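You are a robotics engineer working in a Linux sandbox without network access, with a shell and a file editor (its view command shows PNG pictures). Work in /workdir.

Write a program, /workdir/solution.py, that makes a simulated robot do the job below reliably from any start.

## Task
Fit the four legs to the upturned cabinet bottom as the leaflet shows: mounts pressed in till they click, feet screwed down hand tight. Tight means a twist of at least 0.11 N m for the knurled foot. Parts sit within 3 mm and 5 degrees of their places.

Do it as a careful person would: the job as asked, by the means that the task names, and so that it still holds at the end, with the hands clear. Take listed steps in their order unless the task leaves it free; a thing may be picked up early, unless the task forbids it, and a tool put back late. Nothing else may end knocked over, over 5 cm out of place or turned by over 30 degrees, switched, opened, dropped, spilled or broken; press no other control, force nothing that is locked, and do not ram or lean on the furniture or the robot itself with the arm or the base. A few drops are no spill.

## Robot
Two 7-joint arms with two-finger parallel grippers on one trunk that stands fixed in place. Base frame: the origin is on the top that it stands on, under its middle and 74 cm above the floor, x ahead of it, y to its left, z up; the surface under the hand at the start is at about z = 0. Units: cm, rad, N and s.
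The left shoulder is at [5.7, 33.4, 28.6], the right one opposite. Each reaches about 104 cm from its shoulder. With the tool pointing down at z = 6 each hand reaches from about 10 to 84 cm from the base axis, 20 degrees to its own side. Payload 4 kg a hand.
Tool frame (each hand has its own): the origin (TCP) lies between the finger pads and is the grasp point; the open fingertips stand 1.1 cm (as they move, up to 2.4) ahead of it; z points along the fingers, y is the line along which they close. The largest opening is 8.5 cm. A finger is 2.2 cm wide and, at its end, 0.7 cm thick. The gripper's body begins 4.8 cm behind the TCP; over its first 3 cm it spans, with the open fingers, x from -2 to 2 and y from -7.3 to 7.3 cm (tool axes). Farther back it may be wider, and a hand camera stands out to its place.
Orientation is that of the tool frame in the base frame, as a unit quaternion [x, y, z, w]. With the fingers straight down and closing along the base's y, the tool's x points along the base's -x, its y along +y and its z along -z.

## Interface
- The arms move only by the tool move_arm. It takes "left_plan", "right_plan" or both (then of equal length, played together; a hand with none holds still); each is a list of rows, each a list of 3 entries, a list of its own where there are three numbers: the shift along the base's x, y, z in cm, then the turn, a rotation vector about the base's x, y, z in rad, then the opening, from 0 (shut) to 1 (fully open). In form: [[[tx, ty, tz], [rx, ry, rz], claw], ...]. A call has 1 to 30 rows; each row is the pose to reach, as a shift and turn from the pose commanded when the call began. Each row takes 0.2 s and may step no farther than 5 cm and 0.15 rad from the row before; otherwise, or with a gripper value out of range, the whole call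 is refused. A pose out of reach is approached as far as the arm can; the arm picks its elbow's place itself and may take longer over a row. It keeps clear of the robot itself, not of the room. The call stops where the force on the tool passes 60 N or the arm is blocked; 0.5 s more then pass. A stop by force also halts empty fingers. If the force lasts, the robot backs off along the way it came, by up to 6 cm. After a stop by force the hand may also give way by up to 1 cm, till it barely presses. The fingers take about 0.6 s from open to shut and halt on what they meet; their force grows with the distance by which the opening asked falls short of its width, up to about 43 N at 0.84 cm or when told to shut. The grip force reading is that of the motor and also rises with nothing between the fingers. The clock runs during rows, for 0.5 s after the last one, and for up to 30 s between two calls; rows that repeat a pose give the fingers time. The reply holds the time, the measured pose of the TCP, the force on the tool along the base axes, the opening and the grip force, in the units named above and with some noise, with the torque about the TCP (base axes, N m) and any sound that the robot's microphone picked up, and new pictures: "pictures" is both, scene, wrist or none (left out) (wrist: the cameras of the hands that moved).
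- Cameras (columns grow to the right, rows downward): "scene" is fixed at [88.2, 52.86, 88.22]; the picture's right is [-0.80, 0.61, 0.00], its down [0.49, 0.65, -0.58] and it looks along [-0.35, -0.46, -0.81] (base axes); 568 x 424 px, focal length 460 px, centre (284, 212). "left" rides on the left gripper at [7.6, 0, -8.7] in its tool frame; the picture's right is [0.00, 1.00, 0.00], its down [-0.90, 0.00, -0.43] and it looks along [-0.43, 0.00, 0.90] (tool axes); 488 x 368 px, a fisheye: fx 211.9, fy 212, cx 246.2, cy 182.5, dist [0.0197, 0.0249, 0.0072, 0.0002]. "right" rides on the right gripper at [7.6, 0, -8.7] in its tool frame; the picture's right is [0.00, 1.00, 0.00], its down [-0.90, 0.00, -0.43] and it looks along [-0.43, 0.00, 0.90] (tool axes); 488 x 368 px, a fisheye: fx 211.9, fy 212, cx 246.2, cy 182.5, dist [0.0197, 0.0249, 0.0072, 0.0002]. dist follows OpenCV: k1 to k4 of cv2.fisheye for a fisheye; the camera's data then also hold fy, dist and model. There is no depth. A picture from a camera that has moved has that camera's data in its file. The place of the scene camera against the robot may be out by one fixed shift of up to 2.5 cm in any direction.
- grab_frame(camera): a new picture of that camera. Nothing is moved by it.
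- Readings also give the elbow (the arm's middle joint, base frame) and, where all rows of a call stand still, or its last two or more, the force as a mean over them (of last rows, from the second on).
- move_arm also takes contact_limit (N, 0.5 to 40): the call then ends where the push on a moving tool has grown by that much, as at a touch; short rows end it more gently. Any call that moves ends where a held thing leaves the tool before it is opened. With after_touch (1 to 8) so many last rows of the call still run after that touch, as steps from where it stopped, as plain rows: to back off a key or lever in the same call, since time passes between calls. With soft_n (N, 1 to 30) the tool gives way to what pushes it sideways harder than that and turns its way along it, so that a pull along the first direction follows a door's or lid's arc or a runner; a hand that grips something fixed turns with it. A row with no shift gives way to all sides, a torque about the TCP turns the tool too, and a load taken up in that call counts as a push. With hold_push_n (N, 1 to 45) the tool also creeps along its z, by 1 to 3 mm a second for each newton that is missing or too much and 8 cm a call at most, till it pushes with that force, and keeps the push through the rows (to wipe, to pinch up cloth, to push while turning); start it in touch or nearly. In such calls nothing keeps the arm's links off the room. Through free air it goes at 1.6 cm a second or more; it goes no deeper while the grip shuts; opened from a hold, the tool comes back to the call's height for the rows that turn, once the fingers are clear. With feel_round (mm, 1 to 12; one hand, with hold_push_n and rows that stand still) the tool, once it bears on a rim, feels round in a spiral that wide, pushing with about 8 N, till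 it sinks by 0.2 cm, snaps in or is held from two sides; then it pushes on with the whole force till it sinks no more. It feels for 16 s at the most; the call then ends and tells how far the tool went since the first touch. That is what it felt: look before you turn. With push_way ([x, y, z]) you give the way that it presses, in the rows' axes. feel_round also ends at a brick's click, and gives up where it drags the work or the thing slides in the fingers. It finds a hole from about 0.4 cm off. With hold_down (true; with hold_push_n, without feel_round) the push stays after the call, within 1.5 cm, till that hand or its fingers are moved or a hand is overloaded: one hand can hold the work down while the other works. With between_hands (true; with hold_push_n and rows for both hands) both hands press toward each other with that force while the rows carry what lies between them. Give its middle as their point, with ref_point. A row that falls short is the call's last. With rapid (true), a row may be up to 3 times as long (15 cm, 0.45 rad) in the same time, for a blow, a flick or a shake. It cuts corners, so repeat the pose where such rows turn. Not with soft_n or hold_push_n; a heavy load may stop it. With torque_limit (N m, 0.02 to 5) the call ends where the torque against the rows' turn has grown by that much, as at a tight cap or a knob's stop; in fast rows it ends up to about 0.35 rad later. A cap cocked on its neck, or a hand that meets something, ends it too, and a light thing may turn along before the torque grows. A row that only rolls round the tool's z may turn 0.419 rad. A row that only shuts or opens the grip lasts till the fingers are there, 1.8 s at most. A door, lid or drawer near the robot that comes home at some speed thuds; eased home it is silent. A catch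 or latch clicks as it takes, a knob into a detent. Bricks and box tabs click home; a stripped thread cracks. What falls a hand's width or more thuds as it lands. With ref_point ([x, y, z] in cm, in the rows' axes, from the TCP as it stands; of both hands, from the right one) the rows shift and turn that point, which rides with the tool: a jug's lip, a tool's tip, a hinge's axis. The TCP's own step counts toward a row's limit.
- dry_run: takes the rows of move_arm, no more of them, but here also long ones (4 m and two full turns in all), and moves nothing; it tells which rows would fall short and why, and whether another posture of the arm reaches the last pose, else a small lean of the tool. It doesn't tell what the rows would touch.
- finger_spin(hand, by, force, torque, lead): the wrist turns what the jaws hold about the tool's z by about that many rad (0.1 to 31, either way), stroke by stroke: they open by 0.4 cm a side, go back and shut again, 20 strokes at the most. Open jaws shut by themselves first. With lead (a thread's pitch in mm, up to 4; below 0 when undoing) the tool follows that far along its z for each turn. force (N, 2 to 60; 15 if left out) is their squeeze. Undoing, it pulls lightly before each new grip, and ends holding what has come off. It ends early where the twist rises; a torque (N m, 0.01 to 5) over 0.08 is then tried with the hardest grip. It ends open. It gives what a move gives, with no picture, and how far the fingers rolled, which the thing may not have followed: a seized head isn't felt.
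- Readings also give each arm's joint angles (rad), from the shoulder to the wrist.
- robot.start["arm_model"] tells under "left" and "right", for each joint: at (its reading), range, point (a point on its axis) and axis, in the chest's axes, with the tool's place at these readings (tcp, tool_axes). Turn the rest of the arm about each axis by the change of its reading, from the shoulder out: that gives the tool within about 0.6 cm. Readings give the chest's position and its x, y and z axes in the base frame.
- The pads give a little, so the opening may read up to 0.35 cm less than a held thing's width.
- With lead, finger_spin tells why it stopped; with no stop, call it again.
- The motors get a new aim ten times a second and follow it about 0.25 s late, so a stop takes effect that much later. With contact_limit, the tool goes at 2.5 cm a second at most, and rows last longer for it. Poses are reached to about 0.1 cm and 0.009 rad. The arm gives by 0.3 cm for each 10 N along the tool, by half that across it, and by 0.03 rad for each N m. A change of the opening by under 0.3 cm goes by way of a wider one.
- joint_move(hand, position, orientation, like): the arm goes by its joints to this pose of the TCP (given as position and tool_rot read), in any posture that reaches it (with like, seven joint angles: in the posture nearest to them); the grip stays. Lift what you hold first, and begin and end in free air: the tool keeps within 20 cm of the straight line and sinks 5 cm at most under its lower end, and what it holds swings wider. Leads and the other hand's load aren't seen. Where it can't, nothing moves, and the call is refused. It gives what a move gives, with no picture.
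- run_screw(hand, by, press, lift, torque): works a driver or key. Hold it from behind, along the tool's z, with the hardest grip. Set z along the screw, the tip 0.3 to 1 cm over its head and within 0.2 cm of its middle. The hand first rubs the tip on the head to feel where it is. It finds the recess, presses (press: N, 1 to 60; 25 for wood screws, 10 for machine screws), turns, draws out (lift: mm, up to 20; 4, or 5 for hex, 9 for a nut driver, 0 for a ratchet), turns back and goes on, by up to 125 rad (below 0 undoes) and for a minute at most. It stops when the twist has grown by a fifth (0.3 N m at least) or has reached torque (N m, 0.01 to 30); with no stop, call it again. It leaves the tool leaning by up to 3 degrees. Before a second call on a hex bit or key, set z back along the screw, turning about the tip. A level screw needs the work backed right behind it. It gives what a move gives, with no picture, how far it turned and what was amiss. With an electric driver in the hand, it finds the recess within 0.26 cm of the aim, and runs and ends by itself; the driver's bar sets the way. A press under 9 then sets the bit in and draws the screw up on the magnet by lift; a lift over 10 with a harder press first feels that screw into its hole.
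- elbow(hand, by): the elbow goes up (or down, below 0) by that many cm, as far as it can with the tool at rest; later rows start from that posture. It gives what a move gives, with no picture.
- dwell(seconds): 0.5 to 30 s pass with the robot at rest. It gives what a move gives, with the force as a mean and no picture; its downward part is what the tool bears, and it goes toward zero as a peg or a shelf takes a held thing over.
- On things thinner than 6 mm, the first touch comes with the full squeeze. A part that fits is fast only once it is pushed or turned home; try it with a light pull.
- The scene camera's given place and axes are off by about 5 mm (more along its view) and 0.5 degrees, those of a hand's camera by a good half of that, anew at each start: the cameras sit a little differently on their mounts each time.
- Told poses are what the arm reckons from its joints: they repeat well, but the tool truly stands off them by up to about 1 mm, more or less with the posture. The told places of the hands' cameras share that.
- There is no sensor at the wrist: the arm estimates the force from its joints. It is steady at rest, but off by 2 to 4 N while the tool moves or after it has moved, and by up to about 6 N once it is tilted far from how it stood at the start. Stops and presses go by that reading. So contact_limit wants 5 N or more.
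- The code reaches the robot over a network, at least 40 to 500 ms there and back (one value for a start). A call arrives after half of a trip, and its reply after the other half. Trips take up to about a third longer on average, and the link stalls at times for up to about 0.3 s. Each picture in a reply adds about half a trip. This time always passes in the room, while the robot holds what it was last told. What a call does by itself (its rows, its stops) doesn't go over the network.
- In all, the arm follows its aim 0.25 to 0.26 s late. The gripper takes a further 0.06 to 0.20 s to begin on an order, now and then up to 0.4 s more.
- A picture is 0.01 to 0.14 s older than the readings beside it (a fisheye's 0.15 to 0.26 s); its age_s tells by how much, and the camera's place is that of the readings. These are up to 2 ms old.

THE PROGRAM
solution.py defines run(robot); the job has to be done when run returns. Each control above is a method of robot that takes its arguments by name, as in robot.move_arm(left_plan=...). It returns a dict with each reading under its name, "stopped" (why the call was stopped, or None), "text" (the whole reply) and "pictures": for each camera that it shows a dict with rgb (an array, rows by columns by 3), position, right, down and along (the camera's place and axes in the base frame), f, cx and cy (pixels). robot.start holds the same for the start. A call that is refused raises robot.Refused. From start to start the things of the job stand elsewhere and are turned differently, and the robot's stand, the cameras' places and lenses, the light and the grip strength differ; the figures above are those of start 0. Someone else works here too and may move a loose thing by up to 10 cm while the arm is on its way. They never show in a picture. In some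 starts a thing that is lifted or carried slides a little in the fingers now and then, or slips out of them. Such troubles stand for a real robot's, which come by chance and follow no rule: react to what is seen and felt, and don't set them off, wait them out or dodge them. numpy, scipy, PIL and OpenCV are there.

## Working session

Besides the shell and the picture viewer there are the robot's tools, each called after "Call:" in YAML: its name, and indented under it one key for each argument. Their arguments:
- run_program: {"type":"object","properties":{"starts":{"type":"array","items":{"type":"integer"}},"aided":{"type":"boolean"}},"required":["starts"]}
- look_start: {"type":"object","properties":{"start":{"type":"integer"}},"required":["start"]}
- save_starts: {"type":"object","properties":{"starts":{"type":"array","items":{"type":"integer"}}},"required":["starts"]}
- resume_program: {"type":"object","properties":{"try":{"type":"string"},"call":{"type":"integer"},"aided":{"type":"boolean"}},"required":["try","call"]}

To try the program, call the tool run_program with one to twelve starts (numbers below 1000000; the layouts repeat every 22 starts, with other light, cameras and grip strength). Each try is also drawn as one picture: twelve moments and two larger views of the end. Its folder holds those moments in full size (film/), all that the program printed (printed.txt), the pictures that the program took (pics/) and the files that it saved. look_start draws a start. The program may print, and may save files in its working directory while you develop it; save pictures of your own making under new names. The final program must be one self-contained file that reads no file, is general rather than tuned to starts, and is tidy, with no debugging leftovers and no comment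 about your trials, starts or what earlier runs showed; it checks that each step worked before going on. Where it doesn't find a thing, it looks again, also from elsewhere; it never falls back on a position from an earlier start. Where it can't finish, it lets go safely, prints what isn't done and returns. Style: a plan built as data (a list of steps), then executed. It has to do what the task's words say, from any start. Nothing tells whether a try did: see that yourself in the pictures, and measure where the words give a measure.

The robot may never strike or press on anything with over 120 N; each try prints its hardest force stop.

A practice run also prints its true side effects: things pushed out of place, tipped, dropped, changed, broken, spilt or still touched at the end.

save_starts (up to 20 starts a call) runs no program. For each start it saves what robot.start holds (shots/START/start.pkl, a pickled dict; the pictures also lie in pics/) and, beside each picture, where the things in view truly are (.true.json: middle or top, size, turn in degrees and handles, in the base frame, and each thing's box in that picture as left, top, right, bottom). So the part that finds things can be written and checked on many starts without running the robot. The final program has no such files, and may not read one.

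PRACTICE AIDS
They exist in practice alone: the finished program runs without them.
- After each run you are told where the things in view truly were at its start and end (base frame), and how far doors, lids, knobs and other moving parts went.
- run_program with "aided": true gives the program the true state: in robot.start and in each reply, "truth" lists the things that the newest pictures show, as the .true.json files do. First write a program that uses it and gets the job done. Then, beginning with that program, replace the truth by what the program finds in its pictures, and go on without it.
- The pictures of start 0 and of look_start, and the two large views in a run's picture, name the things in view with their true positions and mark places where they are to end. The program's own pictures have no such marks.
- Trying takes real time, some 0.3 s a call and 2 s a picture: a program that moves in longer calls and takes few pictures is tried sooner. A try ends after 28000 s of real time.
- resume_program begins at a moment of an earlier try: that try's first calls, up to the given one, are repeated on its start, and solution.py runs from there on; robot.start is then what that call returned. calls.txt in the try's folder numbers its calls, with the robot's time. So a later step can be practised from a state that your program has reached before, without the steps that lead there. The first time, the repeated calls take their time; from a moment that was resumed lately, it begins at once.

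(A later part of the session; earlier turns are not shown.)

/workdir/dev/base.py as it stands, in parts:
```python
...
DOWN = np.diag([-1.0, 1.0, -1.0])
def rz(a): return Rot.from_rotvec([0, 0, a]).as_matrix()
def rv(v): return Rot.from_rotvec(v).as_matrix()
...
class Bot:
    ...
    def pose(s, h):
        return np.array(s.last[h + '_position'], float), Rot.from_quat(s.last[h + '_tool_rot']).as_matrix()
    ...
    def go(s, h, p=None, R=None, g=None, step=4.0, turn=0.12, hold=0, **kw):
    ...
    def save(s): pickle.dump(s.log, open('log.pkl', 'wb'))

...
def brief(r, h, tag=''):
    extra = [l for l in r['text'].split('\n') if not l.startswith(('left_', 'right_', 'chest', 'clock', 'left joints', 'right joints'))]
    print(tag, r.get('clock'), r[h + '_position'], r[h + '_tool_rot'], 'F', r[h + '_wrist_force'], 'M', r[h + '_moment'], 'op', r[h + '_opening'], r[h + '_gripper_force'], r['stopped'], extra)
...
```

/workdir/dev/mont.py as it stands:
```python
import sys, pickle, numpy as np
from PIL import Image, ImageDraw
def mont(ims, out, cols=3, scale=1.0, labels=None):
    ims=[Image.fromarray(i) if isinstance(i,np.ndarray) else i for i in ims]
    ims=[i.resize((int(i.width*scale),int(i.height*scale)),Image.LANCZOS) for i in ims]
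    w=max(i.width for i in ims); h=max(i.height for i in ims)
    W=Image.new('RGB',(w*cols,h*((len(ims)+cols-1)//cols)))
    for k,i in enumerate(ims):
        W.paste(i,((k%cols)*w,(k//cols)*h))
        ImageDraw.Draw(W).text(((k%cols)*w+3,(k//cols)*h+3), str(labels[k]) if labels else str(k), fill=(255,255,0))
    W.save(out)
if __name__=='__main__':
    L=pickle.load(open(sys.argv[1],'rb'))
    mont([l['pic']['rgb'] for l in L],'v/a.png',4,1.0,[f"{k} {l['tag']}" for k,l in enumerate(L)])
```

```bash
cd /workdir; cat runs/010_start0/printed.txt | cut -c1-400
```

```text
spin 305.3 [62.01, -8.43, 14.2] [-0.543, 0.84, 0.005, 0.003] F [3.6, 1.0, -0.3] M [0.1, 0.54, -0.1] op 6.63 0.0 the twist at the wrist rose to the torque asked for ['fingers rolled: 12.252', 'strokes: 6', 'stopped: the twist at the wrist rose to the torque asked for']
58.99937915802002
    [('cabinet leg', [61.9, -8.3, 7.5], 91.0, 0), ('leg mount', [61.9, -8.3, 3.5], 90.0, 0), ('knurled foot', [61.9, -8.3, 11.2], -28.0, 0), ('cabinet bottom panel', [52.8, 2.9, 1.8], 90.0, 0)]
59.976088523864746
grip 307.8 [62.02, -8.44, 14.23] [-0.543, 0.84, 0.005, 0.003] F [4.1, 0.8, -0.5] M [0.07, 0.65, -0.09] op 5.41 43.2 None []
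dwell 309.7 [62.02, -8.44, 14.23] [-0.543, 0.84, 0.005, 0.003] F [3.9, 0.0, -0.3] M [0.19, 0.58, -0.09] op 5.41 42.6 None []
dwell 311.4 [62.02, -8.44, 14.23] [-0.543, 0.84, 0.004, 0.003] F [3.7, 0.3, -1.4] M [0.17, 0.57, -0.06] op 5.41 42.5 None []
dwell 313.3 [62.02, -8.44, 14.23] [-0.543, 0.84, 0.004, 0.003] F [3.4, 0.8, -1.2] M [0.09, 0.5, -0.08] op 5.41 42.5 None []
turn 320.5 [61.99, -8.43, 14.23] [-0.507, 0.862, 0.004, 0.003] F [0.9, 0.5, -0.7] M [0.2, 0.07, 0.11] op 5.41 42.9 None []
turn 327.7 [61.98, -8.41, 14.23] [-0.466, 0.885, 0.003, 0.003] F [1.7, -1.7, 2.3] M [0.33, 0.25, 0.15] op 5.41 42.5 None []
turn 335.3 [62.01, -8.43, 14.22] [-0.437, 0.9, 0.004, 0.002] F [-0.2, -1.0, -0.3] M [0.4, 0.06, 0.16] op 5.41 42.7 stopped in row 27 (left hand): the torque grew by the amount asked; the commanded pose is now the measured one ['stopped in row 27 (left hand): the torque grew by the amount asked; the commanded pose is now the measured one']
dwell 337.1 [62.01, -8.43, 14.22] [-0.437, 0.9, 0.004, 0.002] F [0.3, -1.1, 0.2] M [0.4, 0.15, 0.16] op 5.41 42.5 None []
dwell 338.9 [62.01, -8.43, 14.22] [-0.437, 0.9, 0.004, 0.002] F [0.4, -0.7, 0.0] M [0.32, 0.16, 0.17] op 5.41 42.5 None []
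dwell 340.7 [62.01, -8.43, 14.22] [-0.437, 0.9, 0.004, 0.002] F [0.0, -0.8, -0.2] M [0.33, 0.11, 0.16] op 5.41 42.6 None []
    [('cabinet leg', [62.0, -8.3, 7.5], 86.0, 1), ('leg mount', [61.9, -8.3, 3.5], 90.0, 0), ('knurled foot', [62.0, -8.4, 11.1], -42.0, 1), ('cabinet bottom panel', [52.8, 2.9, 1.8], 90.0, 0)]
94.04014348983765
back 343.2 [62.01, -8.43, 14.22] [-0.438, 0.899, 0.004, 0.002] F [-0.3, 0.5, -0.1] M [0.15, 0.1, 0.1] op 5.41 43.1 None []
back 345.2 [62.01, -8.43, 14.22] [-0.441, 0.897, 0.003, 0.002] F [-0.2, 0.4, -0.9] M [0.23, 0.07, 0.11] op 5.41 42.9 None []
back 347.1 [62.01, -8.43, 14.22] [-0.446, 0.895, 0.003, 0.002] F [1.0, -0.8, 0.1] M [0.37, 0.15, 0.02] op 5.41 42.7 None []
back 349.1 [62.01, -8.42, 14.22] [-0.446, 0.895, 0.003, 0.002] F [0.3, -0.8, 0.5] M [0.37, 0.05, -0.02] op 5.41 42.1 None []
back 351.1 [62.01, -8.42, 14.22] [-0.45, 0.893, 0.003, 0.002] F [-0.7, 1.4, 0.5] M [0.02, -0.16, 0.08] op 5.41 42.4 None []
back 353.2 [62.01, -8.42, 14.22] [-0.454, 0.891, 0.003, 0.002] F [0.1, 1.0, 0.1] M [0.02, -0.03, 0.06] op 5.41 42.6 None []
    [('cabinet leg', [62.0, -8.3, 7.5], 88.0, 1), ('leg mount', [61.9, -8.3, 3.5], 90.0, 0), ('knurled foot', [62.0, -8.4, 11.1], -40.0, 1), ('cabinet bottom panel', [52.8, 2.9, 1.8], 90.0, 0)]
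back 355.7 [62.02, -8.42, 14.22] [-0.458, 0.889, 0.003, 0.002] F [1.4, -0.5, 0.8] M [0.2, 0.07, 0.05] op 5.41 42.7 None []
back 357.7 [62.02, -8.42, 14.22] [-0.462, 0.887, 0.003, 0.002] F [2.6, -0.4, 0.5] M [0.15, 0.25, 0.06] op 5.41 42.9 None []
back 359.7 [62.02, -8.42, 14.22] [-0.466, 0.885, 0.003, 0.002] F [2.0, -0.9, -0.1] M [0.24, 0.23, 0.12] op 5.41 43.0 None []
back 361.7 [62.02, -8.42, 14.22] [-0.469, 0.883, 0.003, 0.002] F [1.8, -1.0, 0.6] M [0.22, 0.19, 0.11] op 5.41 43.0 None []
back 363.7 [62.03, -8.42, 14.22] [-0.473, 0.881, 0.003, 0.002] F [2.1, -1.8, 0.1] M [0.31, 0.16, 0.04] op 5.41 41.9 None []
back 365.6 [62.02, -8.42, 14.22] [-0.477, 0.879, 0.003, 0.001] F [-0.3, -2.0, -0.3] M [0.37, -0.16, -0.01] op 5.36 43.1 None []
    [('cabinet leg', [62.0, -8.4, 7.5], 91.0, 1), ('leg mount', [61.9, -8.3, 3.5], 90.0, 0), ('knurled foot', [62.0, -8.4, 11.1], -37.0, 1), ('cabinet bottom panel', [52.8, 2.9, 1.8], 90.0, 0)]
back 368.1 [62.02, -8.41, 14.22] [-0.481, 0.877, 0.003, 0.002] F [0.4, -0.3, -0.4] M [0.12, -0.16, -0.01] op 5.36 43.1 None []
back 370.1 [62.02, -8.41, 14.22] [-0.481, 0.877, 0.003, 0.002] F [0.2, 0.1, -0.1] M [0.07, -0.16, -0.01] op 5.36 42.6 None []
back 372.1 [62.01, -8.41, 14.22] [-0.485, 0.875, 0.003, 0.002] F [0.1, -0.4, 0.3] M [0.24, -0.15, 0.0] op 5.36 42.7 None []
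back 374.1 [62.0, -8.41, 14.22] [-0.49, 0.872, 0.003, 0.002] F [-1.2, -1.1, 1.6] M [0.35, -0.34, -0.05] op 5.36 42.8 None []
back 376.1 [62.0, -8.41, 14.22] [-0.492, 0.871, 0.003, 0.002] F [-0.6, -1.8, 1.1] M [0.45, -0.26, -0.1] op 5.36 42.4 None []
back 378.1 [61.99, -8.42, 14.22] [-0.494, 0.87, 0.003, 0.003] F [-0.8, -1.0, 0.8] M [0.31, -0.32, -0.15] op 5.36 43.0 None []
    [('cabinet leg', [61.9, -8.3, 7.5], 93.0, 0), ('leg mount', [61.9, -8.3, 3.5], 90.0, 0), ('knurled foot', [62.0, -8.4, 11.1], -35.0, 1), ('cabinet bottom panel', [52.8, 2.9, 1.8], 90.0, 0)]
back 380.5 [61.99, -8.42, 14.22] [-0.5, 0.866, 0.003, 0.003] F [0.0, -0.9, 0.3] M [0.28, -0.15, -0.24] op 5.36 42.4 None []
back 382.5 [61.99, -8.42, 14.22] [-0.5, 0.866, 0.003, 0.003] F [0.0, -0.7, 0.5] M [0.24, -0.15, -0.23] op 5.36 42.6 None []
back 384.5 [61.98, -8.42, 14.22] [-0.506, 0.862, 0.003, 0.003] F [-0.4, -0.6, 0.6] M [0.26, -0.25, -0.22] op 5.36 43.1 None []
back 386.5 [61.98, -8.43, 14.22] [-0.507, 0.862, 0.003, 0.003] F [1.0, -0.9, -0.1] M [0.26, -0.06, -0.26] op 5.36 42.8 None []
back 388.5 [61.98, -8.43, 14.22] [-0.512, 0.859, 0.003, 0.003] F [0.0, 0.7, 0.6] M [0.16, -0.17, -0.3] op 5.36 43.1 None []
back 390.5 [61.97, -8.43, 14.22] [-0.517, 0.856, 0.003, 0.003] F [0.3, 1.2, 0.8] M [0.15, -0.13, -0.23] op 5.36 42.6 None []
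    [('cabinet leg', [61.9, -8.3, 7.5], 93.0, 0), ('leg mount', [61.9, -8.3, 3.5], 90.0, 0), ('knurled foot', [62.0, -8.4, 11.1], -32.0, 0), ('cabinet bottom panel', [52.8, 2.9, 1.8], 90.0, 0)]
back 392.9 [61.97, -8.43, 14.22] [-0.517, 0.856, 0.003, 0.003] F [0.2, 0.8, 0.4] M [0.21, -0.14, -0.22] op 5.36 43.0 None []
back 394.9 [61.97, -8.43, 14.22] [-0.523, 0.853, 0.003, 0.003] F [0.1, 1.1, 1.1] M [0.11, -0.12, -0.13] op 5.36 42.5 None []
    [('cabinet leg', [61.9, -8.3, 7.5], 93.0, 0), ('leg mount', [61.9, -8.3, 3.5], 90.0, 0), ('knurled foot', [62.0, -8.4, 11.1], -31.0, 0), ('cabinet bottom panel', [52.8, 2.9, 1.8], 90.0, 0)]
152.8910174369812
```

```bash
cd /workdir; cat > dev/e8.py <<'EOF'
def run(robot):
    b = Bot(robot)
    c = np.array([t['centre'] for t in robot.start['truth'] if 'panel' in t['name']][0]); c[2] = 2.7
    def shot(h, p, R, tag):
        r = b.go(h, p, R, hold=2, step=4.8, turn=0.145, pictures='wrist')
        b.log.append(dict(tag=tag, hand=h, pic=r['pictures'][h], truth=r.get('truth'), pose=b.pose(h), q=r[h + '_joint angles']))
        if 'out of reach' in r['text'] or r['stopped']: brief(r, h, tag)
    b.log.append(dict(tag='start', truth=robot.start['truth'], hand=None))
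    b.go('left', [40, 48, 32])
    for h, s in (('right', -1), ('left', 1)):
        for dx, dy, z, az, tx, ty in [(0, 0, 19, 0, 0, 0), (8, 0, 17, 0, 0, 0.4), (0, 4 * s, 15, 1.5 * s, 0, 0), (0, 2 * s, 17, 3.0 * s, 0, 0), (2, 8 * s, 14, 1.5 * s, -0.4 * s, 0)]:
            shot(h, c + [dx, dy, z], rv([tx, ty, 0]) @ rz(az) @ DOWN, 'panel')
        for dx, dy, z, az, ty in [(16, 20, 21, 0, 0), (16, 40, 21, 0, 0), (-10, 42, 21, 0, 0.2), (-10, 24, 21, 0, 0.2)]:
            shot(h, c + [dx, dy * s, z], rv([0, ty, 0]) @ rz(az) @ DOWN, 'survey')
        b.go(h, [40, 48 * s, 32], DOWN)
    b.save()
EOF
cat dev/base.py dev/e8.py > solution.py
```

```text
(no output)
```

Call:
run_program:
  starts: [0,2,3,6,12,18]
  aided: true

```text
start 0: the program ran to its end; ended at 62 s after 21 calls; force stops 0; side effects: none; picture: runs/011_start0/film.png
truly, at the start (base frame, cm): cabinet leg middle [37.4, 31.0, 5.2], turned 36.0 degrees; cabinet leg middle [63.3, 30.8, 5.2], turned 87.0 degrees; cabinet leg middle [68.6, 23.7, 5.2], turned 92.0 degrees; cabinet leg middle [47.0, 46.4, 5.2], turned 87.0 degrees; leg mount middle [71.0, -23.1, 2.0], turned -89.0 degrees; leg mount middle [69.9, -33.5, 2.9], turned 85.0 degrees; leg mount middle [54.1, -27.4, 2.8], turned -12.0 degrees; leg mount middle [51.4, -37.9, 2.9], turned 1.0 degrees; knurled foot middle [40.5, -22.0, 3.1], turned 90.0 degrees; knurled foot middle [33.9, -26.8, 2.0], turned 0.0 degrees; knurled foot middle [51.0, 38.9, 2.9], turned -39.0 degrees; knurled foot middle [36.7, 41.5, 2.9], turned -62.0 degrees; cabinet bottom panel middle [53.0, 3.0, 1.8], turned 90.0 degrees; leg job board middle [53.5, 3.0, 1.9], turned 90.0 degrees; leg leaflet middle [20.5, 4.2, 13.3], turned 89.0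 degrees
truly, at the end (base frame, cm): cabinet leg middle [37.4, 31.0, 5.2], turned 36.0 degrees; cabinet leg middle [63.3, 30.8, 5.2], turned 87.0 degrees; cabinet leg middle [68.6, 23.7, 5.2], turned 92.0 degrees; cabinet leg middle [47.0, 46.4, 5.2], turned 87.0 degrees; leg mount middle [71.0, -23.1, 2.0], turned -89.0 degrees; leg mount middle [69.9, -33.5, 2.9], turned 85.0 degrees; leg mount middle [54.1, -27.4, 2.8], turned -12.0 degrees; leg mount middle [51.4, -37.9, 2.9], turned 1.0 degrees; knurled foot middle [40.5, -22.0, 3.1], turned 90.0 degrees; knurled foot middle [33.9, -26.8, 2.0], turned 0.0 degrees; knurled foot middle [51.0, 38.9, 2.9], turned -39.0 degrees; knurled foot middle [36.7, 41.5, 2.9], turned -62.0 degrees; crew t-shirt middle [41.9, -56.7, 4.6], its own corners (two of the hem, then the upper outer ends) [[28.6, -57.1, 0.6], [42.7, -55.2, 0.5], [32.4, -66.9, 0.8], [33.9, -51.2, 0.5]], the middle of its top edge [55.2, -59.9, 1.3], 14% lying open; washing tray middle [28.0, -58.5, 2.5], turned 90.0 degrees; crew t-shirt middle [14.1, -60.3, 4.6], its own corners (two of the hem, then the upper outer ends) [[27.4, -59.9, 0.6], [13.3, -61.8, 0.5], [23.6, -50.1, 0.8], [22.1, -65.8, 0.5]], the middle of its top edge [0.8, -57.1, 1.3], 14% lying open
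panel 6.7 [58.16, 2.98, 20.41] [0.0, 0.992, 0.003, -0.129] F [-1.8, 0.1, -1.5] M [0.05, -0.24, 0.04] op 8.53 0.0 None ['right hand out of reach, approached as far as the arm can: row 3 (row 3: joint 6 at its end (1 is at the shoulder); short by 2.9 cm and 0.14 rad)']
panel 37.8 [59.46, 3.05, 20.19] [0.0, 0.987, -0.001, -0.161] F [1.2, 1.7, 0.4] M [-0.1, 0.01, 0.25] op 8.53 0.1 None ['left hand out of reach, approached as far as the arm can: row 3 (row 3: joint 6 at its end (1 is at the shoulder); short by 1.6 cm and 0.087 rad)']

start 2: the program ran to its end; ended at 55 s after 21 calls; force stops 0; side effects: none; picture: runs/011_start2/film.png
truly, at the start (base frame, cm): cabinet leg middle [68.9, 19.8, 5.2], turned -109.0 degrees; cabinet leg middle [68.5, 34.6, 5.2], turned 92.0 degrees; cabinet leg middle [28.4, 31.8, 1.6], turned 80.0 degrees; cabinet leg middle [42.5, 39.3, 5.2], turned 150.0 degrees; leg mount middle [71.3, -11.0, 2.0], turned -89.0 degrees; leg mount middle [66.2, -36.7, 3.1], turned -54.0 degrees; leg mount middle [50.9, -27.0, 3.1], turned 180.0 degrees; leg mount middle [48.8, -35.8, 3.1], turned -70.0 degrees; knurled foot middle [40.5, -27.0, 3.1], turned 90.0 degrees; knurled foot middle [37.1, -36.6, 3.0], turned -152.0 degrees; knurled foot middle [58.6, 31.7, 2.9], turned -83.0 degrees; knurled foot middle [46.8, 28.0, 3.0], turned 33.0 degrees; leg leaflet middle [24.7, -3.7, 13.3], turned 90.0 degrees; cabinet bottom panel middle [53.0, -2.0, 1.8], turned 90.0 degrees; leg job board middle [53.5, -2.0, 1.9], turned 90.0 degrees; crew t-shirt middle [41.9, -61.7, 4.6], its own corners (two of the hem, then the upper outer ends) [[28.6, -62.1, 0.6], [42.7, -60.2, 0.5], [32.4, -71.9, 0.8], [33.9, -56.2, 0.5]],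 the middle of its top edge [55.2, -64.9, 1.3], 14% lying open
truly, at the end (base frame, cm): cabinet leg middle [68.9, 19.8, 5.2], turned -109.0 degrees; cabinet leg middle [68.5, 34.6, 5.2], turned 92.0 degrees; cabinet leg middle [28.4, 31.8, 1.6], turned 80.0 degrees; cabinet leg middle [42.5, 39.3, 5.2], turned 150.0 degrees; leg mount middle [71.3, -11.0, 2.0], turned -89.0 degrees; leg mount middle [66.2, -36.7, 3.1], turned -54.0 degrees; leg mount middle [50.9, -27.0, 3.1], turned 180.0 degrees; leg mount middle [48.8, -35.8, 3.1], turned -70.0 degrees; knurled foot middle [40.5, -27.0, 3.1], turned 90.0 degrees; knurled foot middle [37.1, -36.6, 3.0], turned -152.0 degrees; knurled foot middle [58.6, 31.7, 2.9], turned -83.0 degrees; knurled foot middle [46.8, 28.0, 3.0], turned 33.0 degrees; crew t-shirt middle [41.9, -61.7, 4.6], its own corners (two of the hem, then the upper outer ends) [[28.6, -62.1, 0.6], [42.7, -60.2, 0.5], [32.4, -71.9, 0.8], [33.9, -56.2, 0.5]], the middle of its top edge [55.2, -64.9, 1.3], 14% lying open; washing tray middle [28.0, -63.5, 2.5], turned 90.0 degrees; crew t-shirt middle [14.1, -65.3, 4.6], its own corners (two of the hem, then the upper outer ends) [[27.3, -65.0, 0.6], [13.3, -66.8, 0.5], [23.6, -55.1, 0.8], [22.1, -70.9, 0.5]], the middle of its top edge [0.8, -62.1, 1.3], 14% lying open
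panel 7.4 [59.34, -2.04, 20.13] [0.002, 0.988, 0.002, -0.157] F [-0.1, 1.6, -4.1] M [-0.32, 0.38, 0.06] op 8.51 0.1 None ['right hand out of reach, approached as far as the arm can: row 3 (row 3: joint 6 at its end (1 is at the shoulder); short by 1.7 cm and 0.087 rad)']
panel 34.1 [58.44, -1.89, 20.33] [-0.001, 0.991, -0.001, -0.137] F [0.6, -0.5, -1.8] M [0.11, 0.11, 0.13] op 8.51 0.0 None ['left hand out of reach, approached as far as the arm can: row 3 (row 3: joint 6 at its end (1 is at the shoulder); short by 2.7 cm and 0.122 rad)']

start 3: the program ran to its end; ended at 58 s after 21 calls; force stops 0; side effects: none; picture: runs/011_start3/film.png
truly, at the start (base frame, cm): cabinet leg middle [73.3, 3.4, 4.3], turned 83.0 degrees; cabinet leg middle [70.2, 20.7, 5.2], turned 39.0 degrees; cabinet leg middle [70.3, 29.9, 5.2], turned 45.0 degrees; cabinet leg middle [38.9, 30.2, 5.2], turned 144.0 degrees; leg mount middle [71.7, -27.0, 2.2], turned -73.0 degrees; leg mount middle [62.7, -40.1, 2.8], turned -175.0 degrees; leg mount middle [61.4, -27.7, 3.1], turned 85.0 degrees; leg mount middle [50.9, -36.5, 3.1], turned 180.0 degrees; knurled foot middle [33.5, -27.7, 1.9], turned -136.0 degrees; knurled foot middle [34.4, -40.9, 2.0], turned -54.0 degrees; knurled foot middle [43.3, 39.4, 2.9], turned -25.0 degrees; knurled foot middle [52.2, 39.8, 2.9], turned -117.0 degrees; leg leaflet middle [25.2, -2.0, 13.3], turned 90.0 degrees; cabinet bottom panel middle [53.0, -2.0, 1.8], turned 90.0 degrees; leg job board middle [53.5, -2.0, 1.9], turned 90.0 degrees
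truly, at the end (base frame, cm): cabinet leg middle [73.3, 3.4, 4.3], turned 83.0 degrees; cabinet leg middle [70.2, 20.7, 5.2], turned 39.0 degrees; cabinet leg middle [70.3, 29.9, 5.2], turned 45.0 degrees; cabinet leg middle [38.9, 30.2, 5.2], turned 144.0 degrees; leg mount middle [71.7, -27.0, 2.2], turned -73.0 degrees; leg mount middle [62.7, -40.1, 2.8], turned -175.0 degrees; leg mount middle [61.4, -27.7, 3.1], turned 85.0 degrees; leg mount middle [50.9, -36.5, 3.1], turned 180.0 degrees; knurled foot middle [33.5, -27.7, 1.9], turned -136.0 degrees; knurled foot middle [34.4, -40.9, 2.0], turned -54.0 degrees; knurled foot middle [43.3, 39.4, 2.9], turned -25.0 degrees; knurled foot middle [52.2, 39.8, 2.9], turned -117.0 degrees; crew t-shirt middle [41.9, -61.7, 4.6], its own corners (two of the hem, then the upper outer ends) [[28.6, -62.1, 0.6], [42.7, -60.2, 0.5], [32.4, -71.9, 0.8], [33.9, -56.2, 0.5]], the middle of its top edge [55.2, -64.9, 1.3], 14% lying open; washing tray middle [28.0, -63.5, 2.5], turned 90.0 degrees; crew t-shirt middle [14.1, -65.3, 4.6], its own corners (two of the hem, then the upper outer ends) [[27.3, -65.0, 0.6], [13.3, -66.8, 0.5], [23.6, -55.1, 0.8], [22.1, -70.9, 0.5]], the middle of its top edge [0.8, -62.1, 1.3], 14% lying open
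panel 7.7 [59.29, -1.98, 20.17] [0.0, 0.988, 0.002, -0.156] F [0.9, -0.5, 0.3] M [0.22, -0.06, 0.02] op 8.53 0.0 None ['right hand out of reach, approached as far as the arm can: row 3 (row 3: joint 6 at its end (1 is at the shoulder); short by 1.7 cm and 0.087 rad)']
panel 35.4 [58.38, -2.01, 20.37] [0.0, 0.991, -0.001, -0.136] F [0.0, -1.2, -0.5] M [0.22, -0.19, -0.08] op 8.53 0.1 None ['left hand out of reach, approached as far as the arm can: row 3 (row 3: joint 6 at its end (1 is at the shoulder); short by 2.6 cm and 0.122 rad)']

start 6: the program ran to its end; ended at 54 s after 21 calls; force stops 0; side effects: none; picture: runs/011_start6/film.png
truly, at the start (base frame, cm): cabinet leg middle [69.4, 39.5, 5.2], turned -18.0 degrees; cabinet leg middle [69.0, 28.5, 5.2], turned 70.0 degrees; cabinet leg middle [39.5, 44.7, 5.2], turned -132.0 degrees; cabinet leg middle [52.9, 42.8, 5.2], turned 76.0 degrees; leg mount middle [71.5, -21.0, 2.4], turned 69.0 degrees; leg mount middle [68.0, -36.5, 2.8], turned 57.0 degrees; leg mount middle [56.4, -22.3, 3.1], turned 85.0 degrees; leg mount middle [50.9, -31.5, 3.1], turned 180.0 degrees; knurled foot middle [32.2, -26.1, 2.0], turned -99.0 degrees; knurled foot middle [37.5, -37.8, 2.9], turned 177.0 degrees; knurled foot middle [48.4, 30.8, 3.0], turned -161.0 degrees; knurled foot middle [34.9, 28.8, 1.9], turned -176.0 degrees; cabinet bottom panel middle [53.0, 3.0, 1.8], turned 90.0 degrees; leg job board middle [53.5, 3.0, 1.9], turned 90.0 degrees; leg leaflet middle [20.8, 1.3, 13.3], turned 85.0 degrees
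truly, at the end (base frame, cm): cabinet leg middle [69.4, 39.5, 5.2], turned -18.0 degrees; cabinet leg middle [69.0, 28.5, 5.2], turned 70.0 degrees; cabinet leg middle [39.5, 44.7, 5.2], turned -132.0 degrees; cabinet leg middle [52.9, 42.8, 5.2], turned 76.0 degrees; leg mount middle [71.5, -21.0, 2.4], turned 69.0 degrees; leg mount middle [68.0, -36.5, 2.8], turned 57.0 degrees; leg mount middle [56.4, -22.3, 3.1], turned 85.0 degrees; leg mount middle [50.9, -31.5, 3.1], turned 180.0 degrees; knurled foot middle [32.2, -26.1, 2.0], turned -99.0 degrees; knurled foot middle [37.5, -37.8, 2.9], turned 177.0 degrees; knurled foot middle [48.4, 30.8, 3.0], turned -161.0 degrees; knurled foot middle [34.9, 28.8, 1.9], turned -176.0 degrees; crew t-shirt middle [41.9, -56.7, 4.6], its own corners (two of the hem, then the upper outer ends) [[28.6, -57.1, 0.6], [42.7, -55.2, 0.5], [32.4, -66.9, 0.8], [33.9, -51.2, 0.5]], the middle of its top edge [55.2, -59.9, 1.3], 14% lying open; washing tray middle [28.0, -58.5, 2.5], turned 90.0 degrees; crew t-shirt middle [14.1, -60.3, 4.6], its own corners (two of the hem, then the upper outer ends) [[27.3, -60.0, 0.6], [13.3, -61.8, 0.5], [23.6, -50.1, 0.8], [22.1, -65.9, 0.5]], the middle of its top edge [0.8, -57.1, 1.3], 14% lying open
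panel 5.8 [58.17, 2.96, 20.38] [0.0, 0.992, 0.001, -0.13] F [1.3, -1.1, -1.9] M [0.23, 0.23, 0.12] op 8.53 0.1 None ['right hand out of reach, approached as far as the arm can: row 3 (row 3: joint 6 at its end (1 is at the shoulder); short by 2.9 cm and 0.14 rad)']
panel 32.9 [59.46, 3.08, 20.05] [-0.001, 0.987, 0.001, -0.16] F [0.0, 0.9, 0.6] M [-0.28, 0.04, 0.07] op 8.53 0.1 None ['left hand out of reach, approached as far as the arm can: row 3 (row 3: joint 6 at its end (1 is at the shoulder); short by 1.6 cm and 0.087 rad)']

start 12: the program ran to its end; ended at 57 s after 21 calls; force stops 0; side effects: none; picture: runs/011_start12/film.png
truly, at the start (base frame, cm): cabinet leg middle [63.2, 31.8, 5.2], turned -51.0 degrees; cabinet leg middle [43.1, 35.7, 5.2], turned -20.0 degrees; cabinet leg middle [37.6, 30.6, 5.2], turned 103.0 degrees; cabinet leg middle [69.3, 16.4, 5.2], turned 99.0 degrees; leg mount middle [31.5, -37.6, 2.0], turned 96.0 degrees; leg mount middle [70.2, -44.4, 2.4], turned 53.0 degrees; leg mount middle [73.5, -33.2, 2.4], turned 84.0 degrees; leg mount middle [54.4, -32.0, 3.1], turned 106.0 degrees; knurled foot middle [45.7, -39.1, 2.9], turned -162.0 degrees; knurled foot middle [60.3, -45.7, 2.9], turned 16.0 degrees; knurled foot middle [35.0, 22.1, 2.0], turned 8.0 degrees; knurled foot middle [53.3, 31.2, 2.9], turned 90.0 degrees; cabinet bottom panel middle [53.0, -7.0, 1.8], turned 90.0 degrees; leg job board middle [53.5, -7.0, 1.9], turned 90.0 degrees; leg leaflet middle [22.2, -6.2, 13.3], turned 92.0 degrees; crew t-shirt middle [41.9, -66.7, 4.6], its own corners (two of the hem, then the upper outer ends) [[28.6, -67.1, 0.6], [42.7, -65.2, 0.5], [32.4, -76.9, 0.8], [33.9, -61.2, 0.5]], the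 middle of its top edge [55.2, -69.9, 1.3], 14% lying open
truly, at the end (base frame, cm): cabinet leg middle [63.2, 31.8, 5.2], turned -51.0 degrees; cabinet leg middle [43.1, 35.7, 5.2], turned -20.0 degrees; cabinet leg middle [37.6, 30.6, 5.2], turned 103.0 degrees; cabinet leg middle [69.3, 16.4, 5.2], turned 99.0 degrees; leg mount middle [31.5, -37.6, 2.0], turned 96.0 degrees; leg mount middle [70.2, -44.4, 2.4], turned 53.0 degrees; leg mount middle [73.5, -33.2, 2.4], turned 84.0 degrees; leg mount middle [54.4, -32.0, 3.1], turned 106.0 degrees; knurled foot middle [45.7, -39.1, 2.9], turned -162.0 degrees; knurled foot middle [60.3, -45.7, 2.9], turned 16.0 degrees; knurled foot middle [35.0, 22.1, 2.0], turned 8.0 degrees; knurled foot middle [53.3, 31.2, 2.9], turned 90.0 degrees; crew t-shirt middle [41.9, -66.7, 4.6], its own corners (two of the hem, then the upper outer ends) [[28.6, -67.1, 0.6], [42.7, -65.2, 0.5], [32.4, -76.9, 0.8], [33.9, -61.2, 0.5]], the middle of its top edge [55.2, -69.9, 1.3], 14% lying open; washing tray middle [28.0, -68.5, 2.5], turned 90.0 degrees; crew t-shirt middle [14.1, -70.3, 4.6], its own corners (two of the hem, then the upper outer ends) [[27.4, -69.9, 0.6], [13.3, -71.8, 0.5], [23.6, -60.1, 0.8], [22.1, -75.8, 0.5]], the middle of its top edge [0.8, -67.1, 1.3], 14% lying open
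panel 7.8 [60.25, -7.05, 19.95] [0.001, 0.984, 0.0, -0.177] F [-0.8, -1.8, 0.5] M [0.44, -0.37, -0.13] op 8.51 0.0 None ['right hand out of reach, approached as far as the arm can: row 3 (row 3: joint 6 at its end (1 is at the shoulder); short by 0.8 cm and 0.035 rad)']
panel 35.0 [57.12, -6.99, 20.65] [0.001, 0.995, -0.001, -0.104] F [0.7, 2.4, 0.0] M [-0.36, 0.1, -0.12] op 8.51 0.0 None ['left hand out of reach, approached as far as the arm can: row 2 (row 2: joint 4, 6 at its end (1 is at the shoulder); short by 1.3 cm and 0.07 rad)']

start 18: the program ran to its end; ended at 65 s after 21 calls; force stops 0; side effects: none; picture: runs/011_start18/film.png
truly, at the start (base frame, cm): cabinet leg middle [67.6, 9.4, 4.3], turned 67.0 degrees; cabinet leg middle [53.8, 41.0, 5.2], turned 56.0 degrees; cabinet leg middle [23.2, 23.0, 1.6], turned 92.0 degrees; cabinet leg middle [46.2, 41.1, 5.2], turned 127.0 degrees; leg mount middle [57.7, -27.0, 3.1], turned 180.0 degrees; leg mount middle [59.2, -32.8, 2.8], turned 0.0 degrees; leg mount middle [45.9, -27.0, 3.1], turned 180.0 degrees; leg mount middle [59.9, -46.2, 2.4], turned -117.0 degrees; knurled foot middle [29.0, -34.2, 2.0], turned 15.0 degrees; knurled foot middle [38.1, -42.9, 2.9], turned -10.0 degrees; knurled foot middle [45.6, 24.3, 2.9], turned -177.0 degrees; knurled foot middle [38.4, 41.0, 2.9], turned 75.0 degrees; cabinet bottom panel middle [48.0, -2.0, 1.8], turned 90.0 degrees; leg job board middle [48.5, -2.0, 1.9], turned 90.0 degrees; leg leaflet middle [18.3, -3.5, 13.3], turned 94.0 degrees; crew t-shirt middle [36.9, -61.7, 4.6], its own corners (two of the hem, then the upper outer ends) [[23.6, -62.1, 0.6], [37.7, -60.2, 0.5], [27.4, -71.9, 0.8], [28.9, -56.2,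 0.5]], the middle of its top edge [50.2, -64.9, 1.3], 14% lying open
truly, at the end (base frame, cm): cabinet leg middle [67.6, 9.4, 4.3], turned 67.0 degrees; cabinet leg middle [53.8, 41.0, 5.2], turned 56.0 degrees; cabinet leg middle [23.2, 23.0, 1.6], turned 92.0 degrees; cabinet leg middle [46.2, 41.1, 5.2], turned 127.0 degrees; leg mount middle [57.7, -27.0, 3.1], turned 180.0 degrees; leg mount middle [59.2, -32.8, 2.8], turned 0.0 degrees; leg mount middle [45.9, -27.0, 3.1], turned 180.0 degrees; leg mount middle [59.9, -46.2, 2.4], turned -117.0 degrees; knurled foot middle [29.0, -34.2, 2.0], turned 15.0 degrees; knurled foot middle [38.1, -42.9, 2.9], turned -10.0 degrees; knurled foot middle [45.6, 24.3, 2.9], turned -177.0 degrees; knurled foot middle [38.4, 41.0, 2.9], turned 75.0 degrees; crew t-shirt middle [36.9, -61.7, 4.6], its own corners (two of the hem, then the upper outer ends) [[23.6, -62.1, 0.6], [37.7, -60.2, 0.5], [27.4, -71.9, 0.8], [28.9, -56.2, 0.5]], the middle of its top edge [50.2, -64.9, 1.3], 14% lying open; washing tray middle [23.0, -63.5, 2.5], turned 90.0 degrees
panel 39.9 [55.47, -2.05, 19.71] [-0.001, 0.982, -0.001, -0.188] F [2.6, -0.8, 1.1] M [0.24, 0.24, -0.15] op 8.51 0.0 None ['left hand out of reach, approached as far as the arm can: row 3 (row 3: joint 6 at its end (1 is at the shoulder); short by 0.5 cm and 0.017 rad)']
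```

```bash
cd /workdir; ls runs
```

```text
003_start2
004_start12
005_start0
006_start0
007_start0
008_start0
009_start0
010_start0
011_start0
011_start12
011_start18
011_start2
011_start3
011_start6
```

```bash
cd /workdir && python3 -c "
import sys; sys.path.insert(0,'dev')
from mont import *
L=pickle.load(open('runs/011_start18/log.pkl','rb'))[1:]
mont([l['pic']['rgb'] for l in L],'v/a.png',5,0.8)
for l in L: print(l['q'])
"
```

```text
[0.094, 0.838, -1.122, 1.337, 0.745, 1.412, 1.955]
[0.318, 1.218, -1.031, 0.398, 0.682, 2.005, 2.405]
[0.162, 0.674, -0.689, 1.499, 0.45, 1.133, 0.703]
[0.403, 0.588, -0.319, 1.442, 0.187, 1.136, -0.609]
[-0.34, 0.731, -0.951, 1.714, 0.302, 0.785, 1.023]
[-0.215, 0.946, -1.105, 0.993, 0.808, 1.583, 2.515]
[-0.562, 0.951, -1.131, 1.004, 0.829, 1.592, 2.831]
[-1.115, 0.67, -1.367, 1.749, 0.606, 1.489, 2.747]
[-0.663, 0.611, -1.312, 1.772, 0.469, 1.396, 2.365]
[0.246, 0.808, -0.937, 1.239, 0.635, 1.389, 2.009]
[0.45, 1.246, -0.871, 0.222, 0.581, 2.047, 2.436]
[0.337, 0.679, -0.52, 1.412, 0.351, 1.147, 0.735]
[0.583, 0.625, -0.141, 1.347, 0.089, 1.173, -0.59]
[-0.161, 0.681, -0.775, 1.679, 0.14, 0.752, 1.103]
[-0.087, 0.909, -0.935, 0.942, 0.693, 1.555, 2.517]
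[-0.475, 0.887, -0.983, 1.03, 0.7, 1.527, 2.826]
[-0.97, 0.52, -1.169, 1.778, 0.45, 1.382, 2.808]
[-0.487, 0.527, -1.134, 1.751, 0.363, 1.339, 2.393]
```

View /workdir/v/a.png

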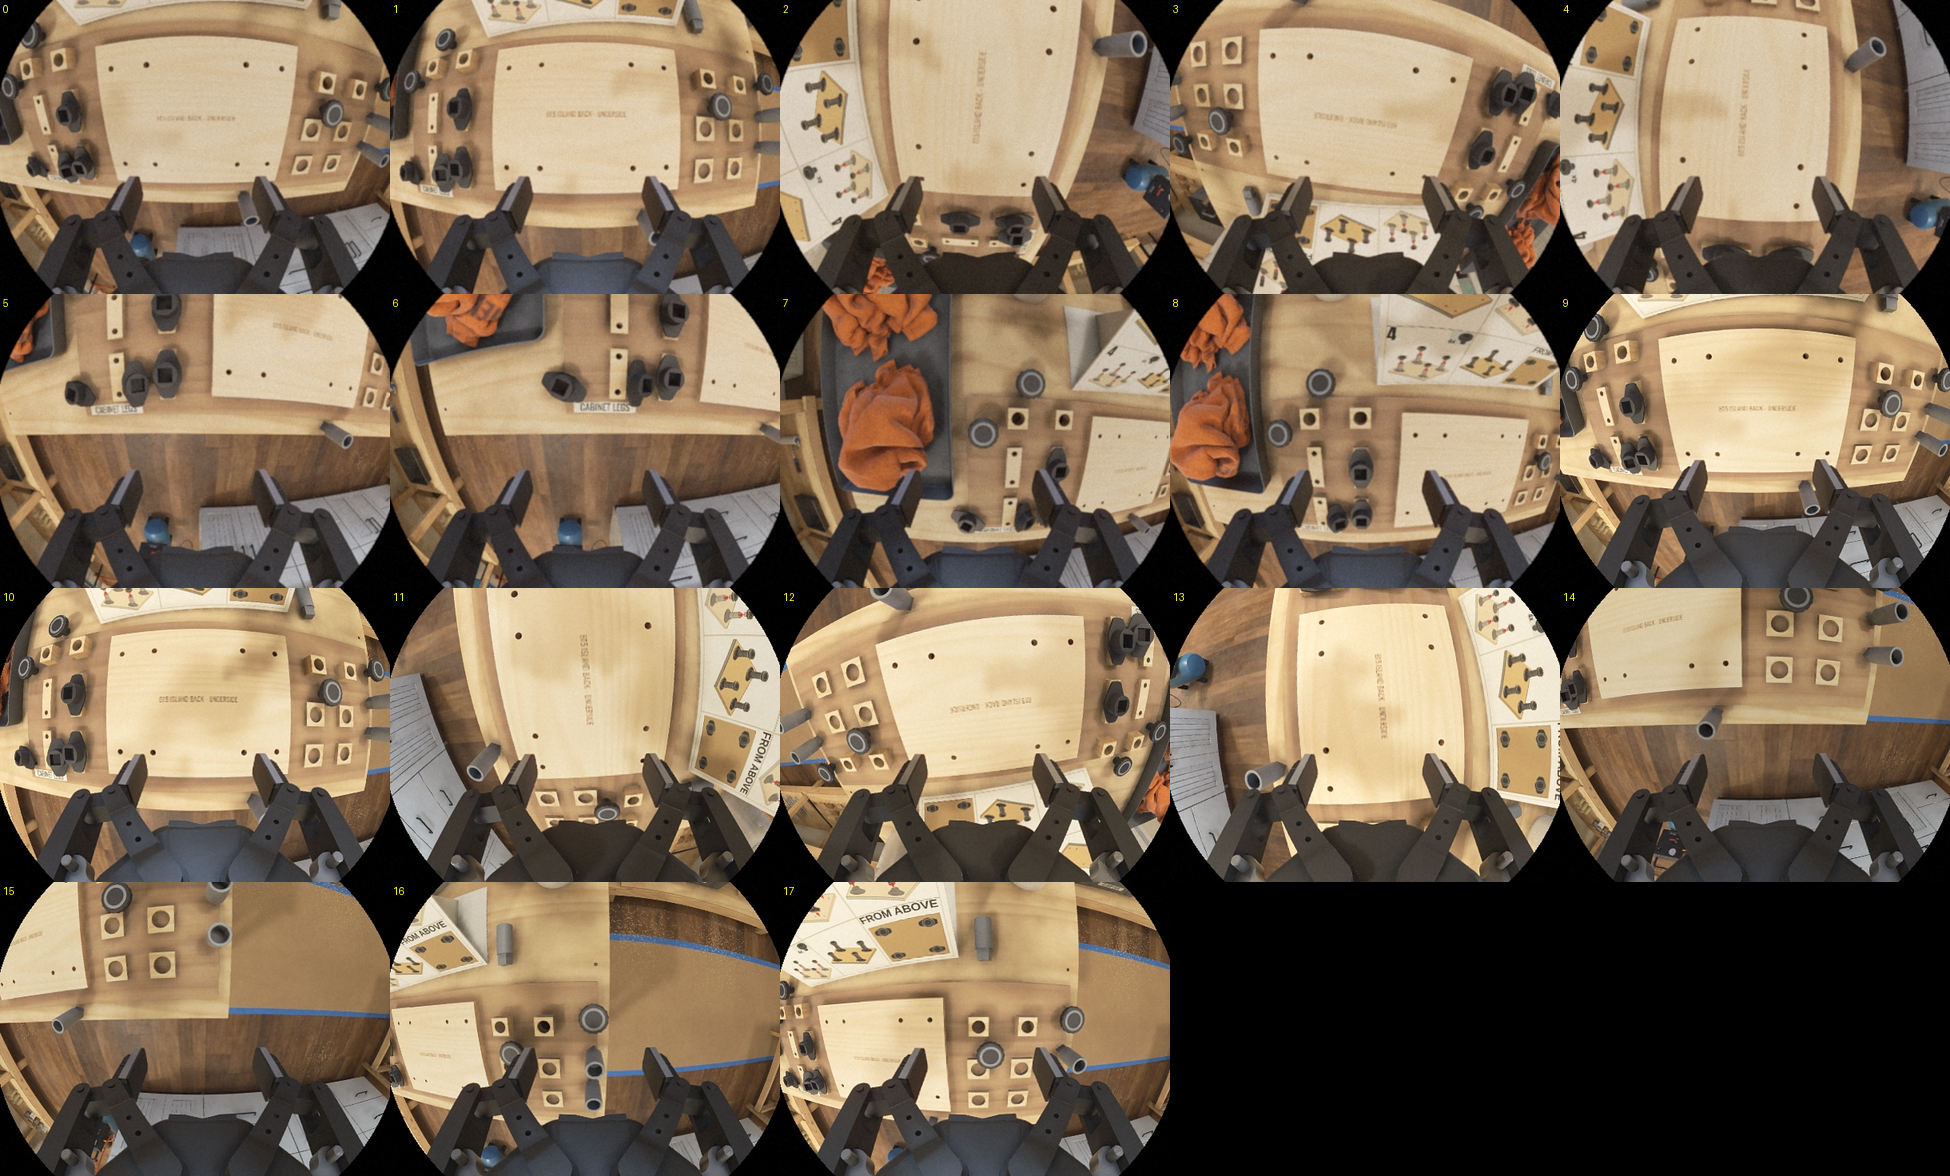

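```bash
cd /workdir; cat > dev/e8.py <<'EOF'
def run(robot):
    b = Bot(robot)
    T = {(t['name'], tuple(t['centre'])): t for t in robot.start['truth']}
    c = np.array([t['centre'] for t in robot.start['truth'] if 'panel' in t['name']][0]); c[2] = 2.7
    def shot(h, p, R, tag):
        r = b.go(h, p, R, hold=2, step=4.8, turn=0.145, pictures='wrist')
        b.log.append(dict(tag=tag, hand=h, pic=r['pictures'][h], truth=r.get('truth'), pose=b.pose(h), q=r[h + '_joint angles']))
    b.log.append(dict(tag='start', truth=robot.start['truth'], hand=None))
    b.go('left', [40, 48, 32])
    for h, s in (('right', -1), ('left', 1)):
        for dx, dy, z, az, tx, ty in [(0, 0, 19, 0, 0, 0), (3, 0, 13, 0, 0, -0.25), (0, 4 * s, 15, 1.5 * s, 0, 0), (-2, 2 * s, 17, 3.0 * s, 0, 0), (2, 8 * s, 14, 1.5 * s, -0.4 * s, 0)]:
            shot(h, c + [dx, dy, z], rv([tx, ty, 0]) @ rz(az) @ DOWN, 'panel')
        for dx, dy, z, az, ty in [(9, 18, 21, 0, 0), (9, 38, 21, 0, 0), (-10, 42, 21, 0, 0.2), (-10, 24, 21, 0, 0.2)]:
            shot(h, c + [dx, dy * s, z], rv([0, ty, 0]) @ rz(az) @ DOWN, 'survey')
        P = [t for t in T.values() if t['name'] in ('leg mount', 'cabinet leg', 'knurled foot') and (t['centre'][1] - c[1]) * s > 0]
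        P.sort(key=lambda t: -t['tilt'] - 3 * (t['name'] == 'cabinet leg'))
        for t in P[:2]:
            x, y, z = t['centre']
            for dx, dy in ((-1, 6), (3, -6)):
                if x < 40: dx, dy = max(dx, 36 - x), dy + 6 * s
                shot(h, [x + dx, y + dy, 14.5 if s > 0 else 11], DOWN, 'close')
                b.log[-1]['target'] = t
        b.go(h, [45, 45 * s, 28], DOWN)
    b.save()
EOF
cat dev/base.py dev/e8.py > solution.py
```

```text
(no output)
```

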